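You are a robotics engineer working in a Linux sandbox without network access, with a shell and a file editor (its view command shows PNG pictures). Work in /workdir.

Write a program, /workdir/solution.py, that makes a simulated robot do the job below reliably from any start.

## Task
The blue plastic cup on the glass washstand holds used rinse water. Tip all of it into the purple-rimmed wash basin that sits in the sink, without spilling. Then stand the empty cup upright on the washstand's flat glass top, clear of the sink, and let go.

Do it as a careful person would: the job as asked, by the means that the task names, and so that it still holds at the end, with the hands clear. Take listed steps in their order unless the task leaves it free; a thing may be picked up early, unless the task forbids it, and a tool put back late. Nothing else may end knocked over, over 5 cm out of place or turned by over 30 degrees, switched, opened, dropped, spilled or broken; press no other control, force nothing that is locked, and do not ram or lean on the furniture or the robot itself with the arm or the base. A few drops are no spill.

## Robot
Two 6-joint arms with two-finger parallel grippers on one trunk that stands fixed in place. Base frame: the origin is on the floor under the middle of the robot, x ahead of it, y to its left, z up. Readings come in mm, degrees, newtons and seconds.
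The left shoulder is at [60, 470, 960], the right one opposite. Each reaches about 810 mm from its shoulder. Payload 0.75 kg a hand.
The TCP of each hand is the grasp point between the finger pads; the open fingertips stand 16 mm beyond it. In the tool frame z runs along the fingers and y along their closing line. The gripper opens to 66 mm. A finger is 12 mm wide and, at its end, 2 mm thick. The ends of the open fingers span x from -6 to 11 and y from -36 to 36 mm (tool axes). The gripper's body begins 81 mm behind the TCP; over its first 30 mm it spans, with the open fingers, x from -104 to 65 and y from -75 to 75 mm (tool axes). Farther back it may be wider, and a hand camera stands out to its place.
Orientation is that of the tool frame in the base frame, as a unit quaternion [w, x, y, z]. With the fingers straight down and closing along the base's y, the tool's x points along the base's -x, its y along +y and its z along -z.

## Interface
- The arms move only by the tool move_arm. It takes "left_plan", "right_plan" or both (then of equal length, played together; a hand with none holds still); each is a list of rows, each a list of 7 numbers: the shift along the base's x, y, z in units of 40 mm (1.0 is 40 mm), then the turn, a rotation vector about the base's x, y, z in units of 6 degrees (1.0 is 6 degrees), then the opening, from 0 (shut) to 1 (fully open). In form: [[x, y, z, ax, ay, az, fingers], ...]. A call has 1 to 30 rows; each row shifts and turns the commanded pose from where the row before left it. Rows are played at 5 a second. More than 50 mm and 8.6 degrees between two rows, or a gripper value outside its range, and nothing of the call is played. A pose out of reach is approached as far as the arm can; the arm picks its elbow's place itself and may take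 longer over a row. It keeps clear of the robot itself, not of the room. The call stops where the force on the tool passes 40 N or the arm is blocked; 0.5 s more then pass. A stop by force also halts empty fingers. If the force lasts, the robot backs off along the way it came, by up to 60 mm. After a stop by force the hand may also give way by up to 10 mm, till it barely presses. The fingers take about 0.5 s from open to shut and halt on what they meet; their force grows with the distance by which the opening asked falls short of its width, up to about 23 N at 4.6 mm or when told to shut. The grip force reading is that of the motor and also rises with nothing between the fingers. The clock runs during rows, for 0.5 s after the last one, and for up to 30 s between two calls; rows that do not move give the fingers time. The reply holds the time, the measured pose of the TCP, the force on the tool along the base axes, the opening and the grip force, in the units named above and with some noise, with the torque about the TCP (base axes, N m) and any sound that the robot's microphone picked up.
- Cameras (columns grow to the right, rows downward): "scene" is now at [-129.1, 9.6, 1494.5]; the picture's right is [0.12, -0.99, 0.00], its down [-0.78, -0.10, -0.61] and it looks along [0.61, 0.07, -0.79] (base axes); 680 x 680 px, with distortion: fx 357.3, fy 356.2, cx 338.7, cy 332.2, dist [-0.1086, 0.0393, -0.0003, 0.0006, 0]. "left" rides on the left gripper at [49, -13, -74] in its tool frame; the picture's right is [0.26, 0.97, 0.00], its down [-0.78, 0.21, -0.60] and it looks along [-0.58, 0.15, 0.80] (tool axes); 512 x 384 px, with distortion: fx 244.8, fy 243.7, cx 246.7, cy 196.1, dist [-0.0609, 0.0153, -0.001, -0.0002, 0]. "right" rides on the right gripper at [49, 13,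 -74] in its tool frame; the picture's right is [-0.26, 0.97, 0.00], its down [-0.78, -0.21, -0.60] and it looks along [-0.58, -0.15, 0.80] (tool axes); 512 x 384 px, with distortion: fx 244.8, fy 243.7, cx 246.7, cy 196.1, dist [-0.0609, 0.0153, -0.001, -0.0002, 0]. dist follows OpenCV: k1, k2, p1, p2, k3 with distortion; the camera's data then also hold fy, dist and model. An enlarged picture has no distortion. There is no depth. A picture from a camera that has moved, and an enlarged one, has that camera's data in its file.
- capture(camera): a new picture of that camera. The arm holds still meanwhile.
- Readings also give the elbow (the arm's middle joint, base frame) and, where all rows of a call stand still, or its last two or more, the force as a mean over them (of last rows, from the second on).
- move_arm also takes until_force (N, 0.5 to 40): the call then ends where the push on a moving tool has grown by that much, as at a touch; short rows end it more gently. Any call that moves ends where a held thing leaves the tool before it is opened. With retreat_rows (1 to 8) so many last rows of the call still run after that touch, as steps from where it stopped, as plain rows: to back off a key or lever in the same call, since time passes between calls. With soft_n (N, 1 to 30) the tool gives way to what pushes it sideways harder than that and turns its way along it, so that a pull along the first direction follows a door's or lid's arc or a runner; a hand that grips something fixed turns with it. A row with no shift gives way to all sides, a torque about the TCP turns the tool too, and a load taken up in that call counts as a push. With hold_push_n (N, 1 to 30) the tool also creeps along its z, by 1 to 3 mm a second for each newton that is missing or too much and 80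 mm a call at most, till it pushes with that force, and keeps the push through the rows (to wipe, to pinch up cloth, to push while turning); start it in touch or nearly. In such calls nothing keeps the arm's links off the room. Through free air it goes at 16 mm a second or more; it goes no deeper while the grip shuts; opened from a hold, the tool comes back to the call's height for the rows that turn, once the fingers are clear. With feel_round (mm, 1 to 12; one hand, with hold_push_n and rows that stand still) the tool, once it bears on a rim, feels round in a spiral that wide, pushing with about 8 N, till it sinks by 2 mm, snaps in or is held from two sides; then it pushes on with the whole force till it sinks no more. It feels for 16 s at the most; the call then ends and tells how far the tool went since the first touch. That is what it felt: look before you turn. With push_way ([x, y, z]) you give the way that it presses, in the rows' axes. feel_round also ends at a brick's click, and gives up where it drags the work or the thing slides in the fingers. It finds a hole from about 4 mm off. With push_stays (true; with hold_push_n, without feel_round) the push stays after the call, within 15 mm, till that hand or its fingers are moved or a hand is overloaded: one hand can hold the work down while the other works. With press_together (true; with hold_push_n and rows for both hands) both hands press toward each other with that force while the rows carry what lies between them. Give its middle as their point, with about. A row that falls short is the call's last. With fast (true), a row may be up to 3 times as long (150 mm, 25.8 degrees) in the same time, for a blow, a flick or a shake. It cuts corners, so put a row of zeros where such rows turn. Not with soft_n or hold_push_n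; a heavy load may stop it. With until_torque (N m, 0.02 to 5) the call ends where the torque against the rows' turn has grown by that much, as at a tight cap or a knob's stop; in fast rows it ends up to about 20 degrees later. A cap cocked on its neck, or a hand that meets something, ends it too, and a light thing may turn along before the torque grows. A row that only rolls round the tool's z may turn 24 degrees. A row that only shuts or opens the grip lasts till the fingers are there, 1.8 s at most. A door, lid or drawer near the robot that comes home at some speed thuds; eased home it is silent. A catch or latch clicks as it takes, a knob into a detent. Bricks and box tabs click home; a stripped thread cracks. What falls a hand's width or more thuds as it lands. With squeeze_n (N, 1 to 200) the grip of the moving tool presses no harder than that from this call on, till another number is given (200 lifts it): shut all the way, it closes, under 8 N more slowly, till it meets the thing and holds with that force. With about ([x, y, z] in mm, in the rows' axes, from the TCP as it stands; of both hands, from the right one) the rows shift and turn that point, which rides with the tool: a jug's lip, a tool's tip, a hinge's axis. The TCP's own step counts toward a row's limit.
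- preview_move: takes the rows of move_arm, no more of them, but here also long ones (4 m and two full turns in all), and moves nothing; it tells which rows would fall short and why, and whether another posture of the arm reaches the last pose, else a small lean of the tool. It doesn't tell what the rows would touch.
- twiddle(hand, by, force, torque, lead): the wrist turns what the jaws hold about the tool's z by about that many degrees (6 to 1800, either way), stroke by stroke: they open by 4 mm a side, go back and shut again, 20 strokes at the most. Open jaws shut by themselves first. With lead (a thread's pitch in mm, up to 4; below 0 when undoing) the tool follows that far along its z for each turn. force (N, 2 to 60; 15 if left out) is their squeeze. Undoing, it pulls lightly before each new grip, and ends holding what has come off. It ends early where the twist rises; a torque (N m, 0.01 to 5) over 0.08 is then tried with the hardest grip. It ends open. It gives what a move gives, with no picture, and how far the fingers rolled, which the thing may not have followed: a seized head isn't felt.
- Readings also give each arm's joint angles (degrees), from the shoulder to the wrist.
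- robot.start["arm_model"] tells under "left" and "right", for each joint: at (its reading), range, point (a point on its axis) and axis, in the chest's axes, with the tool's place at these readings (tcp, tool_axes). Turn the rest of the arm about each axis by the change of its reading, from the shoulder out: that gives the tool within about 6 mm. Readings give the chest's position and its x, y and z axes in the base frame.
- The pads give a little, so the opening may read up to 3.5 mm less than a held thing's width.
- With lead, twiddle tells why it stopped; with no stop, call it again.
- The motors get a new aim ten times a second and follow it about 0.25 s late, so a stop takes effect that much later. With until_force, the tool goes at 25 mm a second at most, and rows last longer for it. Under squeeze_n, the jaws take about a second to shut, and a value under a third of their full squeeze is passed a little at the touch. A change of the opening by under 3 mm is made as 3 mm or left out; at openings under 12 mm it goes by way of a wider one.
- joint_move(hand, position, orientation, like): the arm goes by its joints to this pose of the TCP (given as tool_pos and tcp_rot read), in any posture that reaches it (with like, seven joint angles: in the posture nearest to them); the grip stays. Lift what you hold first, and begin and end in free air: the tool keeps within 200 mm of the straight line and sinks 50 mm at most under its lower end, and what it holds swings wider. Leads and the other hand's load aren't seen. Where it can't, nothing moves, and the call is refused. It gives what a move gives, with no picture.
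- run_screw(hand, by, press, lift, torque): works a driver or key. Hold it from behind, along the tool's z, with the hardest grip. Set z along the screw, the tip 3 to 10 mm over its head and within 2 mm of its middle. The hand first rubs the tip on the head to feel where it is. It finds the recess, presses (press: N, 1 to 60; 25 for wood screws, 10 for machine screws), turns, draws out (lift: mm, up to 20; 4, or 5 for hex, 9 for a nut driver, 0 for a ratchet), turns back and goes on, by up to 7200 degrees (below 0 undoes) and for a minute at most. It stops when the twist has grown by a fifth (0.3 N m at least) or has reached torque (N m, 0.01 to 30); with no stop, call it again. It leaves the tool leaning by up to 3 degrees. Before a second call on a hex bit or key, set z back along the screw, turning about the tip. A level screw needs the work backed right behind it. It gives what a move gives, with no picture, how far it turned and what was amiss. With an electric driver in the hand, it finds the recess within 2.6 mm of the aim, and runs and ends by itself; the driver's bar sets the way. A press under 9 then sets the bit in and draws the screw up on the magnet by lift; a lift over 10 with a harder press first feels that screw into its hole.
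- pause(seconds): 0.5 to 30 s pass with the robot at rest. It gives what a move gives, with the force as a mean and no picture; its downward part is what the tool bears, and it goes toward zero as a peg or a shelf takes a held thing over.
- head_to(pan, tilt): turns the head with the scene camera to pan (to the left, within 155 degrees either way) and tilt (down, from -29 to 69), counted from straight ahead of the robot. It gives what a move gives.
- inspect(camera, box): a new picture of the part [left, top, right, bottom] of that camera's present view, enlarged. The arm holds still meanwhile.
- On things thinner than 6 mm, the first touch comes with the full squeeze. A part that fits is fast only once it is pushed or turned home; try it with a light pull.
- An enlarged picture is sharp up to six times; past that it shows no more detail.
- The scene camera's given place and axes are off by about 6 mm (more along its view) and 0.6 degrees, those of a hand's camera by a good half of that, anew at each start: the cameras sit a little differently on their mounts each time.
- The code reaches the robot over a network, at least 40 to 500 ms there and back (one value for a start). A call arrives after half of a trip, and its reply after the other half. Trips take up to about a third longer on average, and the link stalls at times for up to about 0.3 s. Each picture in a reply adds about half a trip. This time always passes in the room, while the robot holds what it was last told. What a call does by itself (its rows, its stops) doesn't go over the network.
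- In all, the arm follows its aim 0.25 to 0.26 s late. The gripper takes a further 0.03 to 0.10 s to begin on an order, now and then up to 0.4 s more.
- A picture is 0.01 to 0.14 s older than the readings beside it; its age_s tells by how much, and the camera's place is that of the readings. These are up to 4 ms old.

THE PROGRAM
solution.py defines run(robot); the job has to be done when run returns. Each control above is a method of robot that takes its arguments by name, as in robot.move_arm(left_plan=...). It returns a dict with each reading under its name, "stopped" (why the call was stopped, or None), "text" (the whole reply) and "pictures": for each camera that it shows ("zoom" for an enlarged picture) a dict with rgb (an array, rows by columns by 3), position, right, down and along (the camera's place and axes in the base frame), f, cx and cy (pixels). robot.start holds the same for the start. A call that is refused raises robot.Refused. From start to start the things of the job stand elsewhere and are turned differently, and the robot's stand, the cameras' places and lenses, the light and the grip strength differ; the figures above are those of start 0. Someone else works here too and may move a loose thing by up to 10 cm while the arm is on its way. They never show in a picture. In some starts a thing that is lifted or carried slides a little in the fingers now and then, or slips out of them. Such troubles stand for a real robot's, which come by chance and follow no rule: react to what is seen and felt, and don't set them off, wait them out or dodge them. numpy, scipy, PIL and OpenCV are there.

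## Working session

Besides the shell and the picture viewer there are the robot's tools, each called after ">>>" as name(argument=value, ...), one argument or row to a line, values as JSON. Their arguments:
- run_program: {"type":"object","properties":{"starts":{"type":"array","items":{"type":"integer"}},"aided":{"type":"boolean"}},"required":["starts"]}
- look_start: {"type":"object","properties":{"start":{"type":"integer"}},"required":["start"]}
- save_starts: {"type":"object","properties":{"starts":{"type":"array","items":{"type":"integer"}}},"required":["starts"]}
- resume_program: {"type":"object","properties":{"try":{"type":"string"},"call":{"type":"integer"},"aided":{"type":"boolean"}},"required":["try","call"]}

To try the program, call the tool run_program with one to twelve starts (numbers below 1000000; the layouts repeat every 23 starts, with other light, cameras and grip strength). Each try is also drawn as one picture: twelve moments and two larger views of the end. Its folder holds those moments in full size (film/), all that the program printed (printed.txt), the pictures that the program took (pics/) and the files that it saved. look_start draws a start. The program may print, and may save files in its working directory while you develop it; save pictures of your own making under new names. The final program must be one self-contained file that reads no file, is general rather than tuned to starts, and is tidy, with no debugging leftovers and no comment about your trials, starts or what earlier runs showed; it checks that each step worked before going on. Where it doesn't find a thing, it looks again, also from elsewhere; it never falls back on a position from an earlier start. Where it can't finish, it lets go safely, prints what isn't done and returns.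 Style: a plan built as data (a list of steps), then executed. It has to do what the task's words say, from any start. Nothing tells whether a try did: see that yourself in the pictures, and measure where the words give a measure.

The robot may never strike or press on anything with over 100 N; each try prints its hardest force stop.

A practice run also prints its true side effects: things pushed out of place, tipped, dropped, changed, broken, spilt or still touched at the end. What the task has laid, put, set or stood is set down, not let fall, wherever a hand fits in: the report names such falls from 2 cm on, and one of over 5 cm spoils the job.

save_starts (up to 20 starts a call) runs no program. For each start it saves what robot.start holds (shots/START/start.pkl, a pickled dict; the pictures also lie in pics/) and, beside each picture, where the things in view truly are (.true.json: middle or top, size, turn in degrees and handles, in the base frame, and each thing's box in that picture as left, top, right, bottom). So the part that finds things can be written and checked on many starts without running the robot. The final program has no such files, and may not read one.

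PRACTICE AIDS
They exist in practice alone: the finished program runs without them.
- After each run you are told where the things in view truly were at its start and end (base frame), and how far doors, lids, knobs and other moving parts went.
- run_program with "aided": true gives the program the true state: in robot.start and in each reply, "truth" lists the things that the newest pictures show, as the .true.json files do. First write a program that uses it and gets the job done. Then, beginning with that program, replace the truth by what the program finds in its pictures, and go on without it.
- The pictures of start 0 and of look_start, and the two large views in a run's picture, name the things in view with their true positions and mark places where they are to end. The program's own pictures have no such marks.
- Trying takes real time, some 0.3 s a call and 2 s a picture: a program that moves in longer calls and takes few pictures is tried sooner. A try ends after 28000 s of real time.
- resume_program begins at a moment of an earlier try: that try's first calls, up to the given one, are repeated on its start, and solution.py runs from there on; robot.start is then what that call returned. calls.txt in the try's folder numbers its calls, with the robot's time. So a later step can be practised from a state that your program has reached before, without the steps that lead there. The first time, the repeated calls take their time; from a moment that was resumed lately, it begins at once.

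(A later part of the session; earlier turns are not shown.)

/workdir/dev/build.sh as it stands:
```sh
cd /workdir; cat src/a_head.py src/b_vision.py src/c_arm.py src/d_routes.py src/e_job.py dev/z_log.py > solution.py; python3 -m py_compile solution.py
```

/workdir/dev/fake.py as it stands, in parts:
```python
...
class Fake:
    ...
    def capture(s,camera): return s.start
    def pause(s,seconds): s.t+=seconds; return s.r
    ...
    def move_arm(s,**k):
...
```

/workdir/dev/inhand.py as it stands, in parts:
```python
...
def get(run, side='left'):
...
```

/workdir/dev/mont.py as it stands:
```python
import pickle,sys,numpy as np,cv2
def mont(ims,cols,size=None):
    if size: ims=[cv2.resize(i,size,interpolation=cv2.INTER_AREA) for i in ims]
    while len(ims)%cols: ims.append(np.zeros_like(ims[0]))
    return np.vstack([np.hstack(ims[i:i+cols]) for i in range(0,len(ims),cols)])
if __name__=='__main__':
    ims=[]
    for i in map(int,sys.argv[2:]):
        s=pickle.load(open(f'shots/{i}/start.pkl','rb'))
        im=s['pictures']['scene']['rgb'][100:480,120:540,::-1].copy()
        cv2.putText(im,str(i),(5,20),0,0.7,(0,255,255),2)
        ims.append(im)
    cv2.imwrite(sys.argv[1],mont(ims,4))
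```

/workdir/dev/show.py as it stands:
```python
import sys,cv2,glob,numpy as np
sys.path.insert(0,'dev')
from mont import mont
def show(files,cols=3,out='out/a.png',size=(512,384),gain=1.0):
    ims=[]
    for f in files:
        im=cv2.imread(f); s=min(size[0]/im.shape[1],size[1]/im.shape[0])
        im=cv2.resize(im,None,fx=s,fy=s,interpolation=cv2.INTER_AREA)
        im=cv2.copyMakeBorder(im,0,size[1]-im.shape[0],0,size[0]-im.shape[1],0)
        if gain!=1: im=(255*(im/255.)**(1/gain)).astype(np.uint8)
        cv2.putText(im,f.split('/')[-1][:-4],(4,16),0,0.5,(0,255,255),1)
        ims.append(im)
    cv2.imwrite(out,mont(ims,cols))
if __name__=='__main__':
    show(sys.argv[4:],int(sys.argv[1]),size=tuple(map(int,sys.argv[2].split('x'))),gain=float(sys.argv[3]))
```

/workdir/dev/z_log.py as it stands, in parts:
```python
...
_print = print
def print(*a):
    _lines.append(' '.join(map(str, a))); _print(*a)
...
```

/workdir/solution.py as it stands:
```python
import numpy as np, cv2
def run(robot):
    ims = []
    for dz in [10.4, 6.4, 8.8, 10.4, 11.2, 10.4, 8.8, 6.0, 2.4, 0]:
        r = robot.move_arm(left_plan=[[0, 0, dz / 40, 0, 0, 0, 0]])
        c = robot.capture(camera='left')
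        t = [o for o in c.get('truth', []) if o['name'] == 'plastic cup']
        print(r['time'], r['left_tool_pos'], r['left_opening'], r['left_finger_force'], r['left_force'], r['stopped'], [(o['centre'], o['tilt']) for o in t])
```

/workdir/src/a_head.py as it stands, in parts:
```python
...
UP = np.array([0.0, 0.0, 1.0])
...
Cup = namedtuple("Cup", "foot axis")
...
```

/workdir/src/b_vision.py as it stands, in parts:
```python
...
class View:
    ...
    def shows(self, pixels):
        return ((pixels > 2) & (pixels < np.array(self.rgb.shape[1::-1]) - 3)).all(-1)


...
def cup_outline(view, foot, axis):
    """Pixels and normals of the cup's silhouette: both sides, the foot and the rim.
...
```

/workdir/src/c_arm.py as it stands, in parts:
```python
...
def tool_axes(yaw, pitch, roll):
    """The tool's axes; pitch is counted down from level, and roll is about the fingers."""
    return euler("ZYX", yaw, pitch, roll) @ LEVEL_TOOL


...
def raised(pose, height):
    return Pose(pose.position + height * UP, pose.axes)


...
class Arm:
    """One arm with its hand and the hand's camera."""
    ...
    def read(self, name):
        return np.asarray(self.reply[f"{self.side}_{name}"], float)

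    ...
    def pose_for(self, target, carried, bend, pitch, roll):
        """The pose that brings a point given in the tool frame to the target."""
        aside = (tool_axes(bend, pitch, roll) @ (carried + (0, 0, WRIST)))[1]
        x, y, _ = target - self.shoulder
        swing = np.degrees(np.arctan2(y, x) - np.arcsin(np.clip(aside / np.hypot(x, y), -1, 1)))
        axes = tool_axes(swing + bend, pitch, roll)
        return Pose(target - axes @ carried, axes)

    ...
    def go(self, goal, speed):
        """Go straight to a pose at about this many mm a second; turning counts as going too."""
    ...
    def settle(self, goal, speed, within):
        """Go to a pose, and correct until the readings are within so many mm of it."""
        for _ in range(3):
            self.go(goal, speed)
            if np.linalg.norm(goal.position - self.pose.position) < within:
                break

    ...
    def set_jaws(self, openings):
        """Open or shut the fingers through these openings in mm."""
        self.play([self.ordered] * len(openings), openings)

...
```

View /workdir/out/a.png

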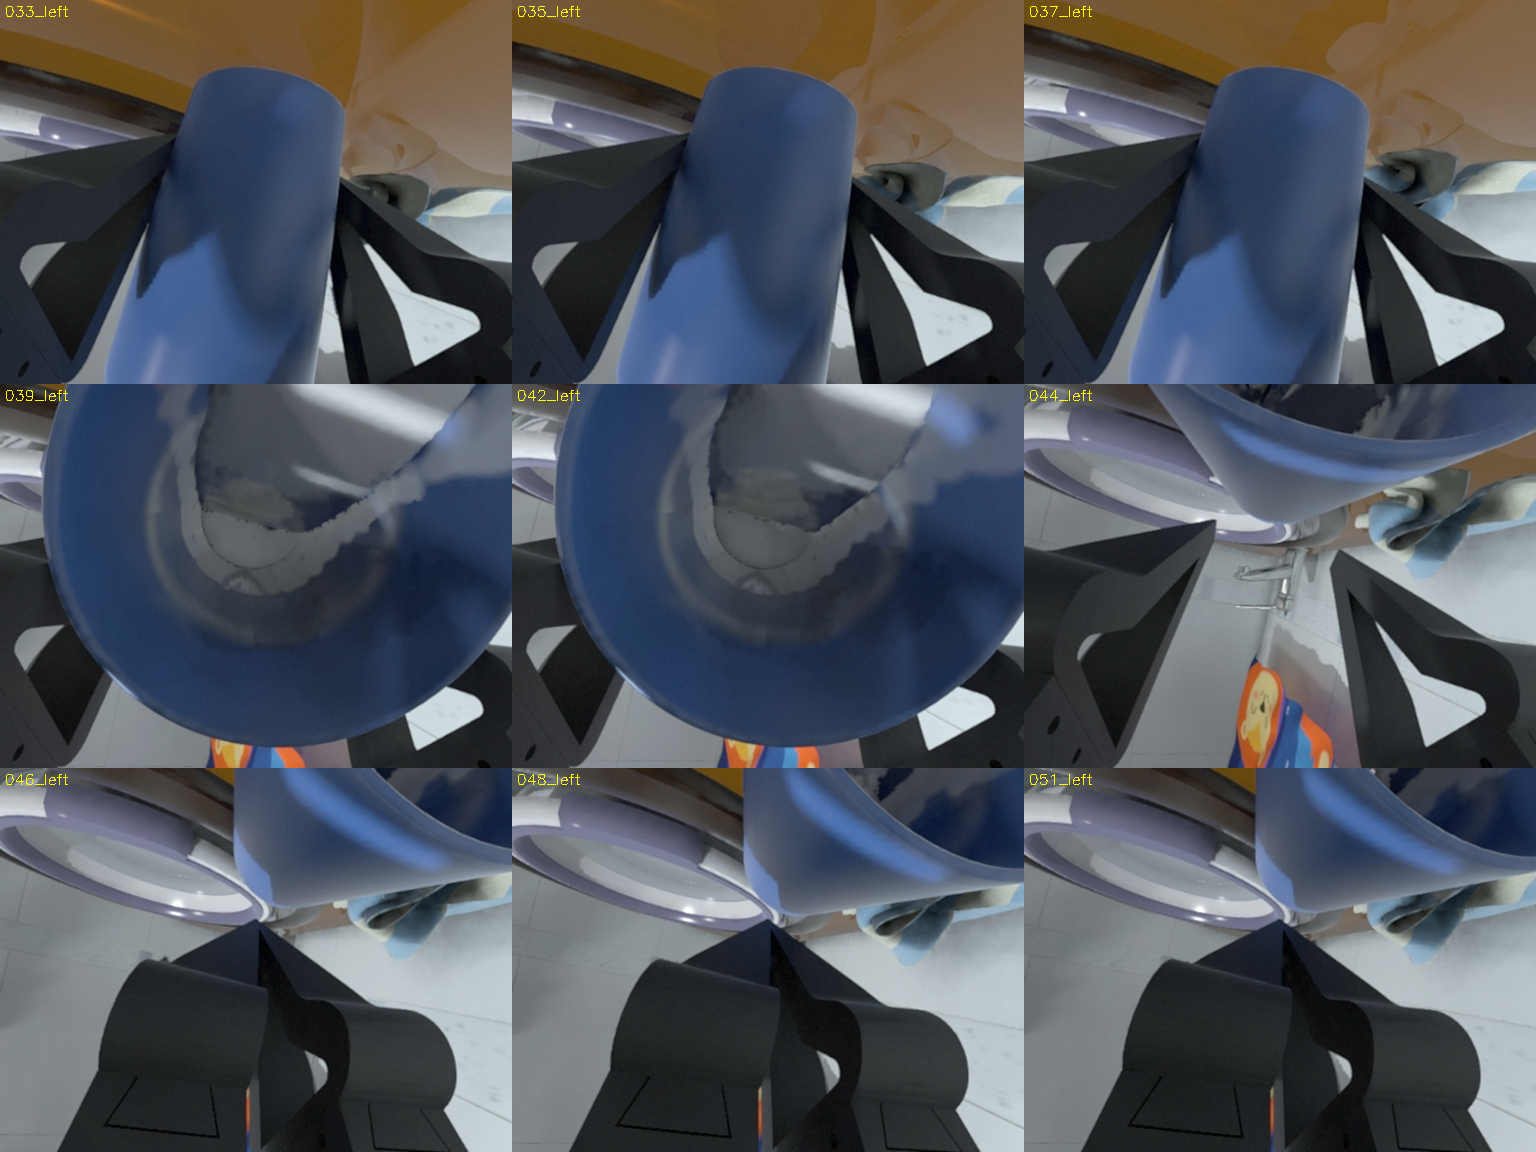

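```bash
cd /workdir && cat > dev/x_slip.py <<'EOF'


def truth_of(robot):
    c = robot.capture(camera='scene')
    return [(o['centre'], o['tilt']) for o in c.get('truth', []) if o['name'] == 'plastic cup']
def run(robot):
    H, PITCH, D, SPEED = VARIANT
    arm = Arm(robot, 'left')
    arm.calibration.belief[:6] = OFFS
    foot = np.r_[FOOT, 880.0]
    def held(h):
        axes = tool_axes(0, PITCH, 0)
        return Cup(np.array([D, 0, -h]) @ axes, UP @ axes)
    def pose(h): return arm.pose_for(foot, held(h).foot, -22, PITCH, 0)
    arm.go(arm.pose, 30)
    arm.settle(pose(min(H, 36)), 30, 1.5)
    if H > 36: arm.settle(pose(H), 30, 1.5)
    _print('before', truth_of(robot), (arm.pose.position - pose(H).position).round(1))
    arm.set_jaws([62, 59, 56, 53, 0, 0, 0])
    _print('gripped', arm.read('opening'))
    for dz in STEPS:
        try: arm.go(raised(arm.pose, dz), SPEED)
        except Setback as e: _print(e)
        robot.capture(camera='left')
        _print(arm.reply['time'], arm.pose.position.round(), arm.read('opening'), arm.read('finger_force'), truth_of(robot))
    robot.pause(seconds=2)
    _print('end', truth_of(robot))
EOF
cat > dev/slipx.sh <<'EOF'
cd /workdir; sh dev/build.sh; cat dev/x_slip.py >> solution.py
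echo "VARIANT = $1; STEPS = ${2:-[70]}; OFFS = ${3:-[-1.4, -0.4, 0.3, 2.2, -1.6, 3.5]}; FOOT = ${4:-[363.5, 323.0]}" >> solution.py
EOF
sh dev/slipx.sh "(46, 38, 0, 70)"; python3 dev/show.py 1 768x384 1.5 runs/015_start113/peek_before.png
```

```text
(no output)
```

>>> resume_program(
  try="015_start113",
  call=23,
  aided=true,
)

```text
start 113: the program ran to its end; ended at 49 s after 12 calls; force stops 0; side effects: beaker is still touched; picture: runs/017_start113/film.png
truly, at the start (base frame, mm): plastic cup middle [363.0, 323.0, 930.0], turned 16.0 degrees; purple-rimmed wash basin middle [486.0, 107.0, 846.0], turned -42.0 degrees; amber glass washstand middle [512.0, 113.0, 490.0], turned -45.0 degrees; wiping rag middle [507.0, 383.0, 896.0], its own corners [[447.0, 468.0, 881.0], [431.0, 391.0, 890.0], [551.0, 327.0, 887.0], [537.0, 367.0, 883.0]], 38% lying open; animal print curtain middle [590.0, 324.0, 1465.0], its own corners [[341.0, 540.0, 1137.0], [836.0, 89.0, 1131.0], [849.0, 62.0, 1800.0], [356.0, 554.0, 1800.0]], 5% lying open; mixer lever middle [711.0, 174.0, 998.0], turned to -0.0 degrees (shut 0.0, open 28.0); mixer collar middle [715.0, 184.0, 979.0], turned to 50.2 degrees (shut -60.0, open 60.0)
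truly, at the end (base frame, mm): plastic cup middle [360.0, 322.0, 980.0], turned 19.0 degrees; purple-rimmed wash basin middle [486.0, 107.0, 846.0], turned -42.0 degrees; amber glass washstand middle [512.0, 113.0, 490.0], turned -45.0 degrees; wiping rag middle [507.0, 383.0, 896.0], its own corners [[447.0, 468.0, 881.0], [431.0, 391.0, 890.0], [551.0, 327.0, 887.0], [537.0, 367.0, 883.0]], 38% lying open; mixer lever middle [711.0, 174.0, 998.0], turned to -0.0 degrees (shut 0.0, open 28.0)
truly, parts that move: mixer lever turns from 0 (shut) to 28 (open) degrees: -0 at the start, -0 to -0 on the way, -0 at the end; mixer collar turns from -60 (shut) to 60 (open) degrees: 50.2 at the start, 50.2 to 50.2 on the way, 50.2 at the end; low wall tap lever turns from 0 (shut) to 80 (open) degrees: 0 at the start, 0 to 0 on the way, 0 at the end
before [([363.0, 323.0, 930.0], 0)] [ 0.1 -0.4  0.2]
gripped 62.1
45.5 [361. 322. 994.] 64.8 32.9 [([359.0, 322.0, 979.0], 26)]
end [([360.0, 322.0, 980.0], 26)]
```

```bash
cd /workdir && ls runs/017_start113/pics runs/017_start113/film | tr '\n' ' '; python3 dev/show.py 2 768x384 1.4 runs/015_start113/peek_before.png $(ls runs/017_start113/pics/*_left.png | tail -1)
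```

```text
runs/017_start113/film: 00_0s.png 01_5s.png 02_13s.png 03_20s.png 04_27s.png 05_34s.png 06_40s.png 07_40s.png 08_45s.png 09_46s.png 10_49s.png 11_49s.png  runs/017_start113/pics: 028_left.json 028_left.png 036_scene.json 036_scene.png 040_left.json 040_left.png 041_scene.json 041_scene.png 043_scene.json 043_scene.png 
```

View /workdir/out/a.png

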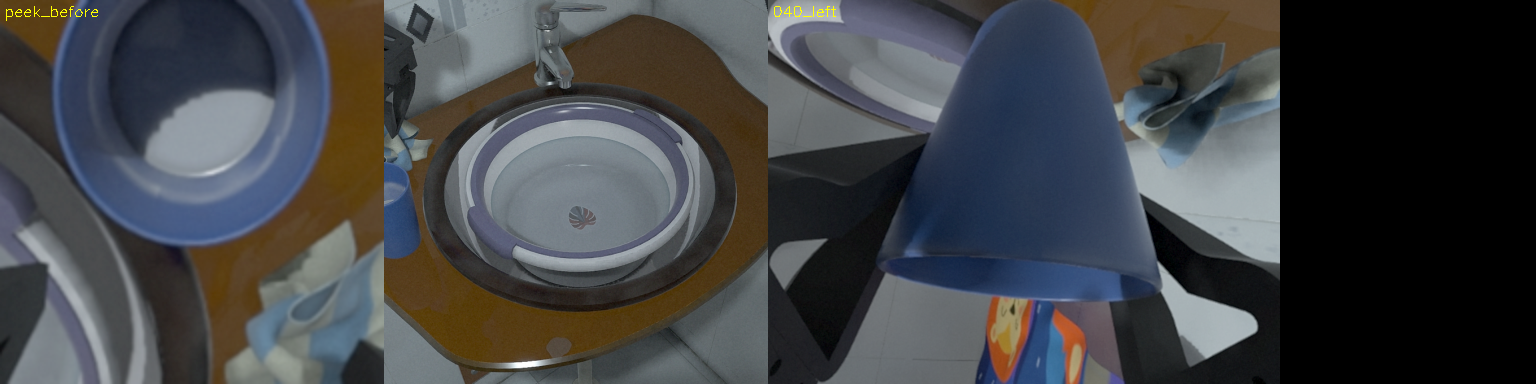

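```bash
cd /workdir && cat > solution.py <<'EOF'
import numpy as np, cv2
def run(robot):
    def show(r):
        t = [o for o in r.get('truth', []) if o['name'] == 'plastic cup']
        print(r.get('time'), r.get('left_tool_pos'), r.get('left_opening'), r.get('left_finger_force'), r.get('stopped'), [(o['centre'], o['tilt']) for o in t])
    for dz in [10.4, 6.4, 6, 3, 3, 3, 3, 3, 3, 3]:
        show(robot.move_arm(left_plan=[[0, 0, dz / 40, 0, 0, 0, 0]]))
        for _ in range(0 if dz > 3 else 3): show(robot.capture(camera='left'))
EOF
```

```text
(no output)
```

>>> resume_program(
  try="015_start113",
  call=25,
  aided=true,
)

```text
start 113: the program ran to its end; ended at 49 s after 31 calls; force stops 0; side effects: beaker tipped; spilled 15 ml or g; beaker is still touched; something was spilt; picture: runs/018_start113/film.png
truly, at the start (base frame, mm): plastic cup middle [363.0, 323.0, 930.0], turned 16.0 degrees; purple-rimmed wash basin middle [486.0, 107.0, 846.0], turned -42.0 degrees; amber glass washstand middle [512.0, 113.0, 490.0], turned -45.0 degrees; wiping rag middle [507.0, 383.0, 896.0], its own corners [[447.0, 468.0, 881.0], [431.0, 391.0, 890.0], [551.0, 327.0, 887.0], [537.0, 367.0, 883.0]], 38% lying open; animal print curtain middle [590.0, 324.0, 1465.0], its own corners [[341.0, 540.0, 1137.0], [836.0, 89.0, 1131.0], [849.0, 62.0, 1800.0], [356.0, 554.0, 1800.0]], 5% lying open; mixer lever middle [711.0, 174.0, 998.0], turned to -0.0 degrees (shut 0.0, open 28.0); mixer collar middle [715.0, 184.0, 979.0], turned to 50.2 degrees (shut -60.0, open 60.0)
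truly, at the end (base frame, mm): plastic cup middle [354.0, 332.0, 937.0], turned 35.0 degrees; purple-rimmed wash basin middle [486.0, 107.0, 846.0], turned -42.0 degrees; amber glass washstand middle [512.0, 113.0, 490.0], turned -45.0 degrees; wiping rag middle [507.0, 383.0, 896.0], its own corners [[447.0, 468.0, 881.0], [431.0, 391.0, 890.0], [551.0, 327.0, 887.0], [537.0, 367.0, 883.0]], 38% lying open; mixer lever middle [711.0, 174.0, 998.0], turned to -0.0 degrees (shut 0.0, open 28.0)
truly, parts that move: mixer lever turns from 0 (shut) to 28 (open) degrees: -0 at the start, -0 to -0 on the way, -0 at the end; mixer collar turns from -60 (shut) to 60 (open) degrees: 50.2 at the start, 50.2 to 50.2 on the way, 50.2 at the end; low wall tap lever turns from 0 (shut) to 80 (open) degrees: 0 at the start, 0 to 0 on the way, 0 at the end
36.0 [369.2, 326.5, 917.9] 60.2 27.4 None [([362.0, 323.0, 931.0], 1)]
36.8 [369.5, 325.6, 924.5] 60.2 27.5 None [([363.0, 322.0, 938.0], 1)]
37.7 [368.7, 326.3, 929.5] 60.2 28.2 None [([363.0, 323.0, 943.0], 1)]
38.6 [368.9, 326.2, 932.6] 60.2 27.6 None [([363.0, 323.0, 947.0], 1)]
None None None None None [([363.0, 323.0, 947.0], 1)]
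None None None None None [([363.0, 323.0, 947.0], 1)]
None None None None None [([363.0, 323.0, 947.0], 1)]
40.1 [369.9, 325.7, 935.4] 60.2 27.7 None [([364.0, 323.0, 950.0], 1)]
None None None None None [([364.0, 323.0, 950.0], 1)]
None None None None None [([364.0, 323.0, 950.0], 1)]
None None None None None [([364.0, 323.0, 950.0], 1)]
41.7 [369.8, 325.1, 939.1] 61.0 1.6 None [([364.0, 323.0, 953.0], 2)]
None None None None None [([355.0, 330.0, 934.0], 48)]
None None None None None [([354.0, 331.0, 926.0], 67)]
None None None None None [([354.0, 331.0, 925.0], 67)]
43.4 [369.9, 325.6, 941.4] 61.8 32.9 None [([354.0, 331.0, 927.0], 67)]
None None None None None [([354.0, 331.0, 927.0], 67)]
None None None None None [([354.0, 331.0, 927.0], 67)]
None None None None None [([354.0, 331.0, 927.0], 67)]
44.9 [369.9, 325.2, 944.9] 61.8 32.6 None [([354.0, 331.0, 931.0], 67)]
None None None None None [([354.0, 331.0, 931.0], 67)]
None None None None None [([354.0, 331.0, 931.0], 67)]
None None None None None [([354.0, 331.0, 931.0], 67)]
46.5 [370.1, 325.1, 947.4] 61.8 33.2 None [([355.0, 331.0, 933.0], 67)]
None None None None None [([355.0, 331.0, 934.0], 67)]
None None None None None [([355.0, 331.0, 934.0], 67)]
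None None None None None [([355.0, 331.0, 934.0], 67)]
48.2 [369.2, 325.5, 950.6] 61.8 32.8 None [([354.0, 332.0, 937.0], 67)]
None None None None None [([354.0, 332.0, 937.0], 67)]
None None None None None [([354.0, 332.0, 937.0], 67)]
None None None None None [([354.0, 332.0, 937.0], 67)]
```

```bash
cd /workdir && sh dev/slipx.sh "(55, 38, 0, 70)" "[20, 8, 8, 35]"
```

```text
(no output)
```

>>> resume_program(
  try="015_start113",
  call=23,
  aided=true,
)

```text
start 113: the program ran to its end; ended at 54 s after 20 calls; force stops 0; side effects: beaker is still touched; picture: runs/019_start113/film.png
truly, at the start (base frame, mm): plastic cup middle [363.0, 323.0, 930.0], turned 16.0 degrees; purple-rimmed wash basin middle [486.0, 107.0, 846.0], turned -42.0 degrees; amber glass washstand middle [512.0, 113.0, 490.0], turned -45.0 degrees; wiping rag middle [507.0, 383.0, 896.0], its own corners [[447.0, 468.0, 881.0], [431.0, 391.0, 890.0], [551.0, 327.0, 887.0], [537.0, 367.0, 883.0]], 38% lying open; animal print curtain middle [590.0, 324.0, 1465.0], its own corners [[341.0, 540.0, 1137.0], [836.0, 89.0, 1131.0], [849.0, 62.0, 1800.0], [356.0, 554.0, 1800.0]], 5% lying open; mixer lever middle [711.0, 174.0, 998.0], turned to -0.0 degrees (shut 0.0, open 28.0); mixer collar middle [715.0, 184.0, 979.0], turned to 50.2 degrees (shut -60.0, open 60.0)
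truly, at the end (base frame, mm): plastic cup middle [364.0, 319.0, 991.0], turned 18.0 degrees; purple-rimmed wash basin middle [486.0, 107.0, 846.0], turned -42.0 degrees; amber glass washstand middle [512.0, 113.0, 490.0], turned -45.0 degrees; wiping rag middle [507.0, 383.0, 896.0], its own corners [[447.0, 468.0, 881.0], [431.0, 391.0, 890.0], [551.0, 327.0, 887.0], [537.0, 367.0, 883.0]], 38% lying open; mixer lever middle [711.0, 174.0, 998.0], turned to -0.0 degrees (shut 0.0, open 28.0)
truly, parts that move: mixer lever turns from 0 (shut) to 28 (open) degrees: -0 at the start, -0 to -0 on the way, -0 at the end; mixer collar turns from -60 (shut) to 60 (open) degrees: 50.2 at the start, 50.2 to 50.2 on the way, 50.2 at the end; low wall tap lever turns from 0 (shut) to 80 (open) degrees: 0 at the start, 0 to 0 on the way, 0 at the end
before [([363.0, 323.0, 930.0], 0)] [ 1.1 -0.1  0.2]
gripped 64.0
43.6 [364. 321. 955.] 64.0 31.8 [([362.0, 321.0, 950.0], 0)]
46.3 [364. 321. 963.] 65.1 32.9 [([365.0, 320.0, 948.0], 21)]
48.5 [364. 320. 971.] 65.1 32.7 [([364.0, 319.0, 955.0], 21)]
50.9 [ 364.  321. 1005.] 65.1 32.6 [([364.0, 320.0, 990.0], 21)]
end [([364.0, 319.0, 991.0], 22)]
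```

```bash
cd /workdir && sh dev/slipx.sh "(50, 38, 6, 70)" "[20, 8, 8, 35]"
```

```text
(no output)
```

>>> resume_program(
  try="015_start113",
  call=23,
  aided=true,
)

```text
start 113: the program ran to its end; ended at 56 s after 21 calls; force stops 0; side effects: beaker is still touched; picture: runs/020_start113/film.png
truly, at the start (base frame, mm): plastic cup middle [363.0, 323.0, 930.0], turned 16.0 degrees; purple-rimmed wash basin middle [486.0, 107.0, 846.0], turned -42.0 degrees; amber glass washstand middle [512.0, 113.0, 490.0], turned -45.0 degrees; wiping rag middle [507.0, 383.0, 896.0], its own corners [[447.0, 468.0, 881.0], [431.0, 391.0, 890.0], [551.0, 327.0, 887.0], [537.0, 367.0, 883.0]], 38% lying open; animal print curtain middle [590.0, 324.0, 1465.0], its own corners [[341.0, 540.0, 1137.0], [836.0, 89.0, 1131.0], [849.0, 62.0, 1800.0], [356.0, 554.0, 1800.0]], 5% lying open; mixer lever middle [711.0, 174.0, 998.0], turned to -0.0 degrees (shut 0.0, open 28.0); mixer collar middle [715.0, 184.0, 979.0], turned to 50.2 degrees (shut -60.0, open 60.0)
truly, at the end (base frame, mm): plastic cup middle [361.0, 320.0, 1003.0], turned 16.0 degrees; purple-rimmed wash basin middle [486.0, 107.0, 846.0], turned -42.0 degrees; amber glass washstand middle [512.0, 113.0, 490.0], turned -45.0 degrees; wiping rag middle [507.0, 383.0, 896.0], its own corners [[447.0, 468.0, 881.0], [431.0, 391.0, 890.0], [551.0, 327.0, 887.0], [537.0, 367.0, 883.0]], 38% lying open; mixer lever middle [711.0, 174.0, 998.0], turned to -0.0 degrees (shut 0.0, open 28.0)
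truly, parts that move: mixer lever turns from 0 (shut) to 28 (open) degrees: -0 at the start, -0 to -0 on the way, -0 at the end; mixer collar turns from -60 (shut) to 60 (open) degrees: 50.2 at the start, 50.2 to 50.2 on the way, 50.2 at the end; low wall tap lever turns from 0 (shut) to 80 (open) degrees: 0 at the start, 0 to 0 on the way, 0 at the end
before [([363.0, 323.0, 930.0], 0)] [-0.2 -0.4  0.2]
gripped 62.6
45.3 [357. 324. 950.] 62.6 33.4 [([361.0, 320.0, 950.0], 0)]
47.5 [357. 324. 958.] 62.6 32.5 [([361.0, 320.0, 959.0], 0)]
49.6 [357. 324. 966.] 62.6 31.9 [([361.0, 320.0, 967.0], 0)]
52.0 [ 357.  324. 1001.] 62.6 32.5 [([361.0, 320.0, 1002.0], 0)]
end [([361.0, 320.0, 1003.0], 0)]
```

```bash
cd /workdir && sh dev/slipx.sh "(50, 38, -8, 70)" "[20, 8, 8, 35]"
```

```text
(no output)
```

>>> resume_program(
  try="015_start113",
  call=23,
  aided=true,
)

```text
start 113: the program ran to its end; ended at 52 s after 19 calls; force stops 0; side effects: beaker is still touched; picture: runs/021_start113/film.png
truly, at the start (base frame, mm): plastic cup middle [363.0, 323.0, 930.0], turned 16.0 degrees; purple-rimmed wash basin middle [486.0, 107.0, 846.0], turned -42.0 degrees; amber glass washstand middle [512.0, 113.0, 490.0], turned -45.0 degrees; wiping rag middle [507.0, 383.0, 896.0], its own corners [[447.0, 468.0, 881.0], [431.0, 391.0, 890.0], [551.0, 327.0, 887.0], [537.0, 367.0, 883.0]], 38% lying open; animal print curtain middle [590.0, 324.0, 1465.0], its own corners [[341.0, 540.0, 1137.0], [836.0, 89.0, 1131.0], [849.0, 62.0, 1800.0], [356.0, 554.0, 1800.0]], 5% lying open; mixer lever middle [711.0, 174.0, 998.0], turned to -0.0 degrees (shut 0.0, open 28.0); mixer collar middle [715.0, 184.0, 979.0], turned to 50.2 degrees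 (shut -60.0, open 60.0)
truly, at the end (base frame, mm): plastic cup middle [363.0, 322.0, 1002.0], turned 15.0 degrees; purple-rimmed wash basin middle [486.0, 107.0, 846.0], turned -42.0 degrees; amber glass washstand middle [512.0, 113.0, 490.0], turned -45.0 degrees; wiping rag middle [507.0, 383.0, 896.0], its own corners [[447.0, 468.0, 881.0], [431.0, 391.0, 890.0], [551.0, 327.0, 887.0], [537.0, 367.0, 883.0]], 38% lying open; mixer lever middle [711.0, 174.0, 998.0], turned to -0.0 degrees (shut 0.0, open 28.0)
truly, parts that move: mixer lever turns from 0 (shut) to 28 (open) degrees: -0 at the start, -0 to -0 on the way, -0 at the end; mixer collar turns from -60 (shut) to 60 (open) degrees: 50.2 at the start, 50.2 to 50.2 on the way, 50.2 at the end; low wall tap lever turns from 0 (shut) to 80 (open) degrees: 0 at the start, 0 to 0 on the way, 0 at the end
before [([363.0, 323.0, 930.0], 0)] [ 0.4  0.4 -0.4]
gripped 61.8
41.8 [371. 318. 949.] 61.8 32.4 [([364.0, 322.0, 949.0], 1)]
44.0 [371. 318. 957.] 61.8 32.1 [([363.0, 323.0, 958.0], 1)]
46.2 [371. 318. 965.] 61.8 31.9 [([363.0, 323.0, 966.0], 1)]
48.8 [370. 317. 999.] 61.8 32.7 [([362.0, 322.0, 1000.0], 1)]
end [([363.0, 322.0, 1002.0], 1)]
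```

```bash
cd /workdir && sh dev/build.sh && cat > dev/t2.py <<'EOF'
import sys; sys.path.insert(0,'/workdir/dev')
from inhand import *
v = get('015_start112')[27][0]
for p, d in ((38, 0), (38, 4), (38, -8), (30, -6), (50, 0), (62, -3), (30, 3)):
    row = []
    for h in range(36, 72, 3):
        px, _ = cup_outline(v, *held(p, h, d)); s = v.shows(px)
        row.append(f'{h}:{s[48:64].sum()}/{s[64:].sum()}')
    print(p, d, ' '.join(row))
EOF
python3 dev/t2.py; python3 dev/show.py 3 512x384 1.4 $(ls runs/019_start113/pics/*_left.png | sed -n '2p;3p') $(ls runs/020_start113/pics/*_left.png | tail -1) $(ls runs/021_start113/pics/*_left.png | tail -1)
```

```text
38 0 36:16/1 39:16/1 42:16/2 45:16/3 48:16/4 51:11/6 54:8/8 57:5/12 60:3/16 63:2/16 66:2/16 69:1/16
38 4 36:16/1 39:16/2 42:16/3 45:16/4 48:16/6 51:16/8 54:11/12 57:8/16 60:6/16 63:4/16 66:3/16 69:2/16
38 -8 36:16/0 39:16/0 42:16/0 45:9/1 48:6/2 51:4/3 54:3/4 57:2/6 60:1/8 63:0/12 66:0/16 69:0/16
30 -6 36:16/1 39:16/1 42:16/2 45:11/2 48:7/3 51:4/4 54:3/5 57:2/7 60:1/9 63:0/12 66:0/16 69:0/16
50 0 36:16/0 39:16/0 42:16/1 45:16/2 48:16/3 51:16/5 54:16/9 57:11/16 60:9/16 63:7/16 66:5/16 69:3/16
62 -3 36:16/0 39:16/0 42:16/0 45:16/1 48:16/4 51:16/7 54:16/16 57:16/16 60:16/16 63:16/16 66:12/16 69:10/16
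30 3 36:16/3 39:16/3 42:16/5 45:16/6 48:16/7 51:11/9 54:7/12 57:4/16 60:3/16 63:2/16 66:1/16 69:0/16
```

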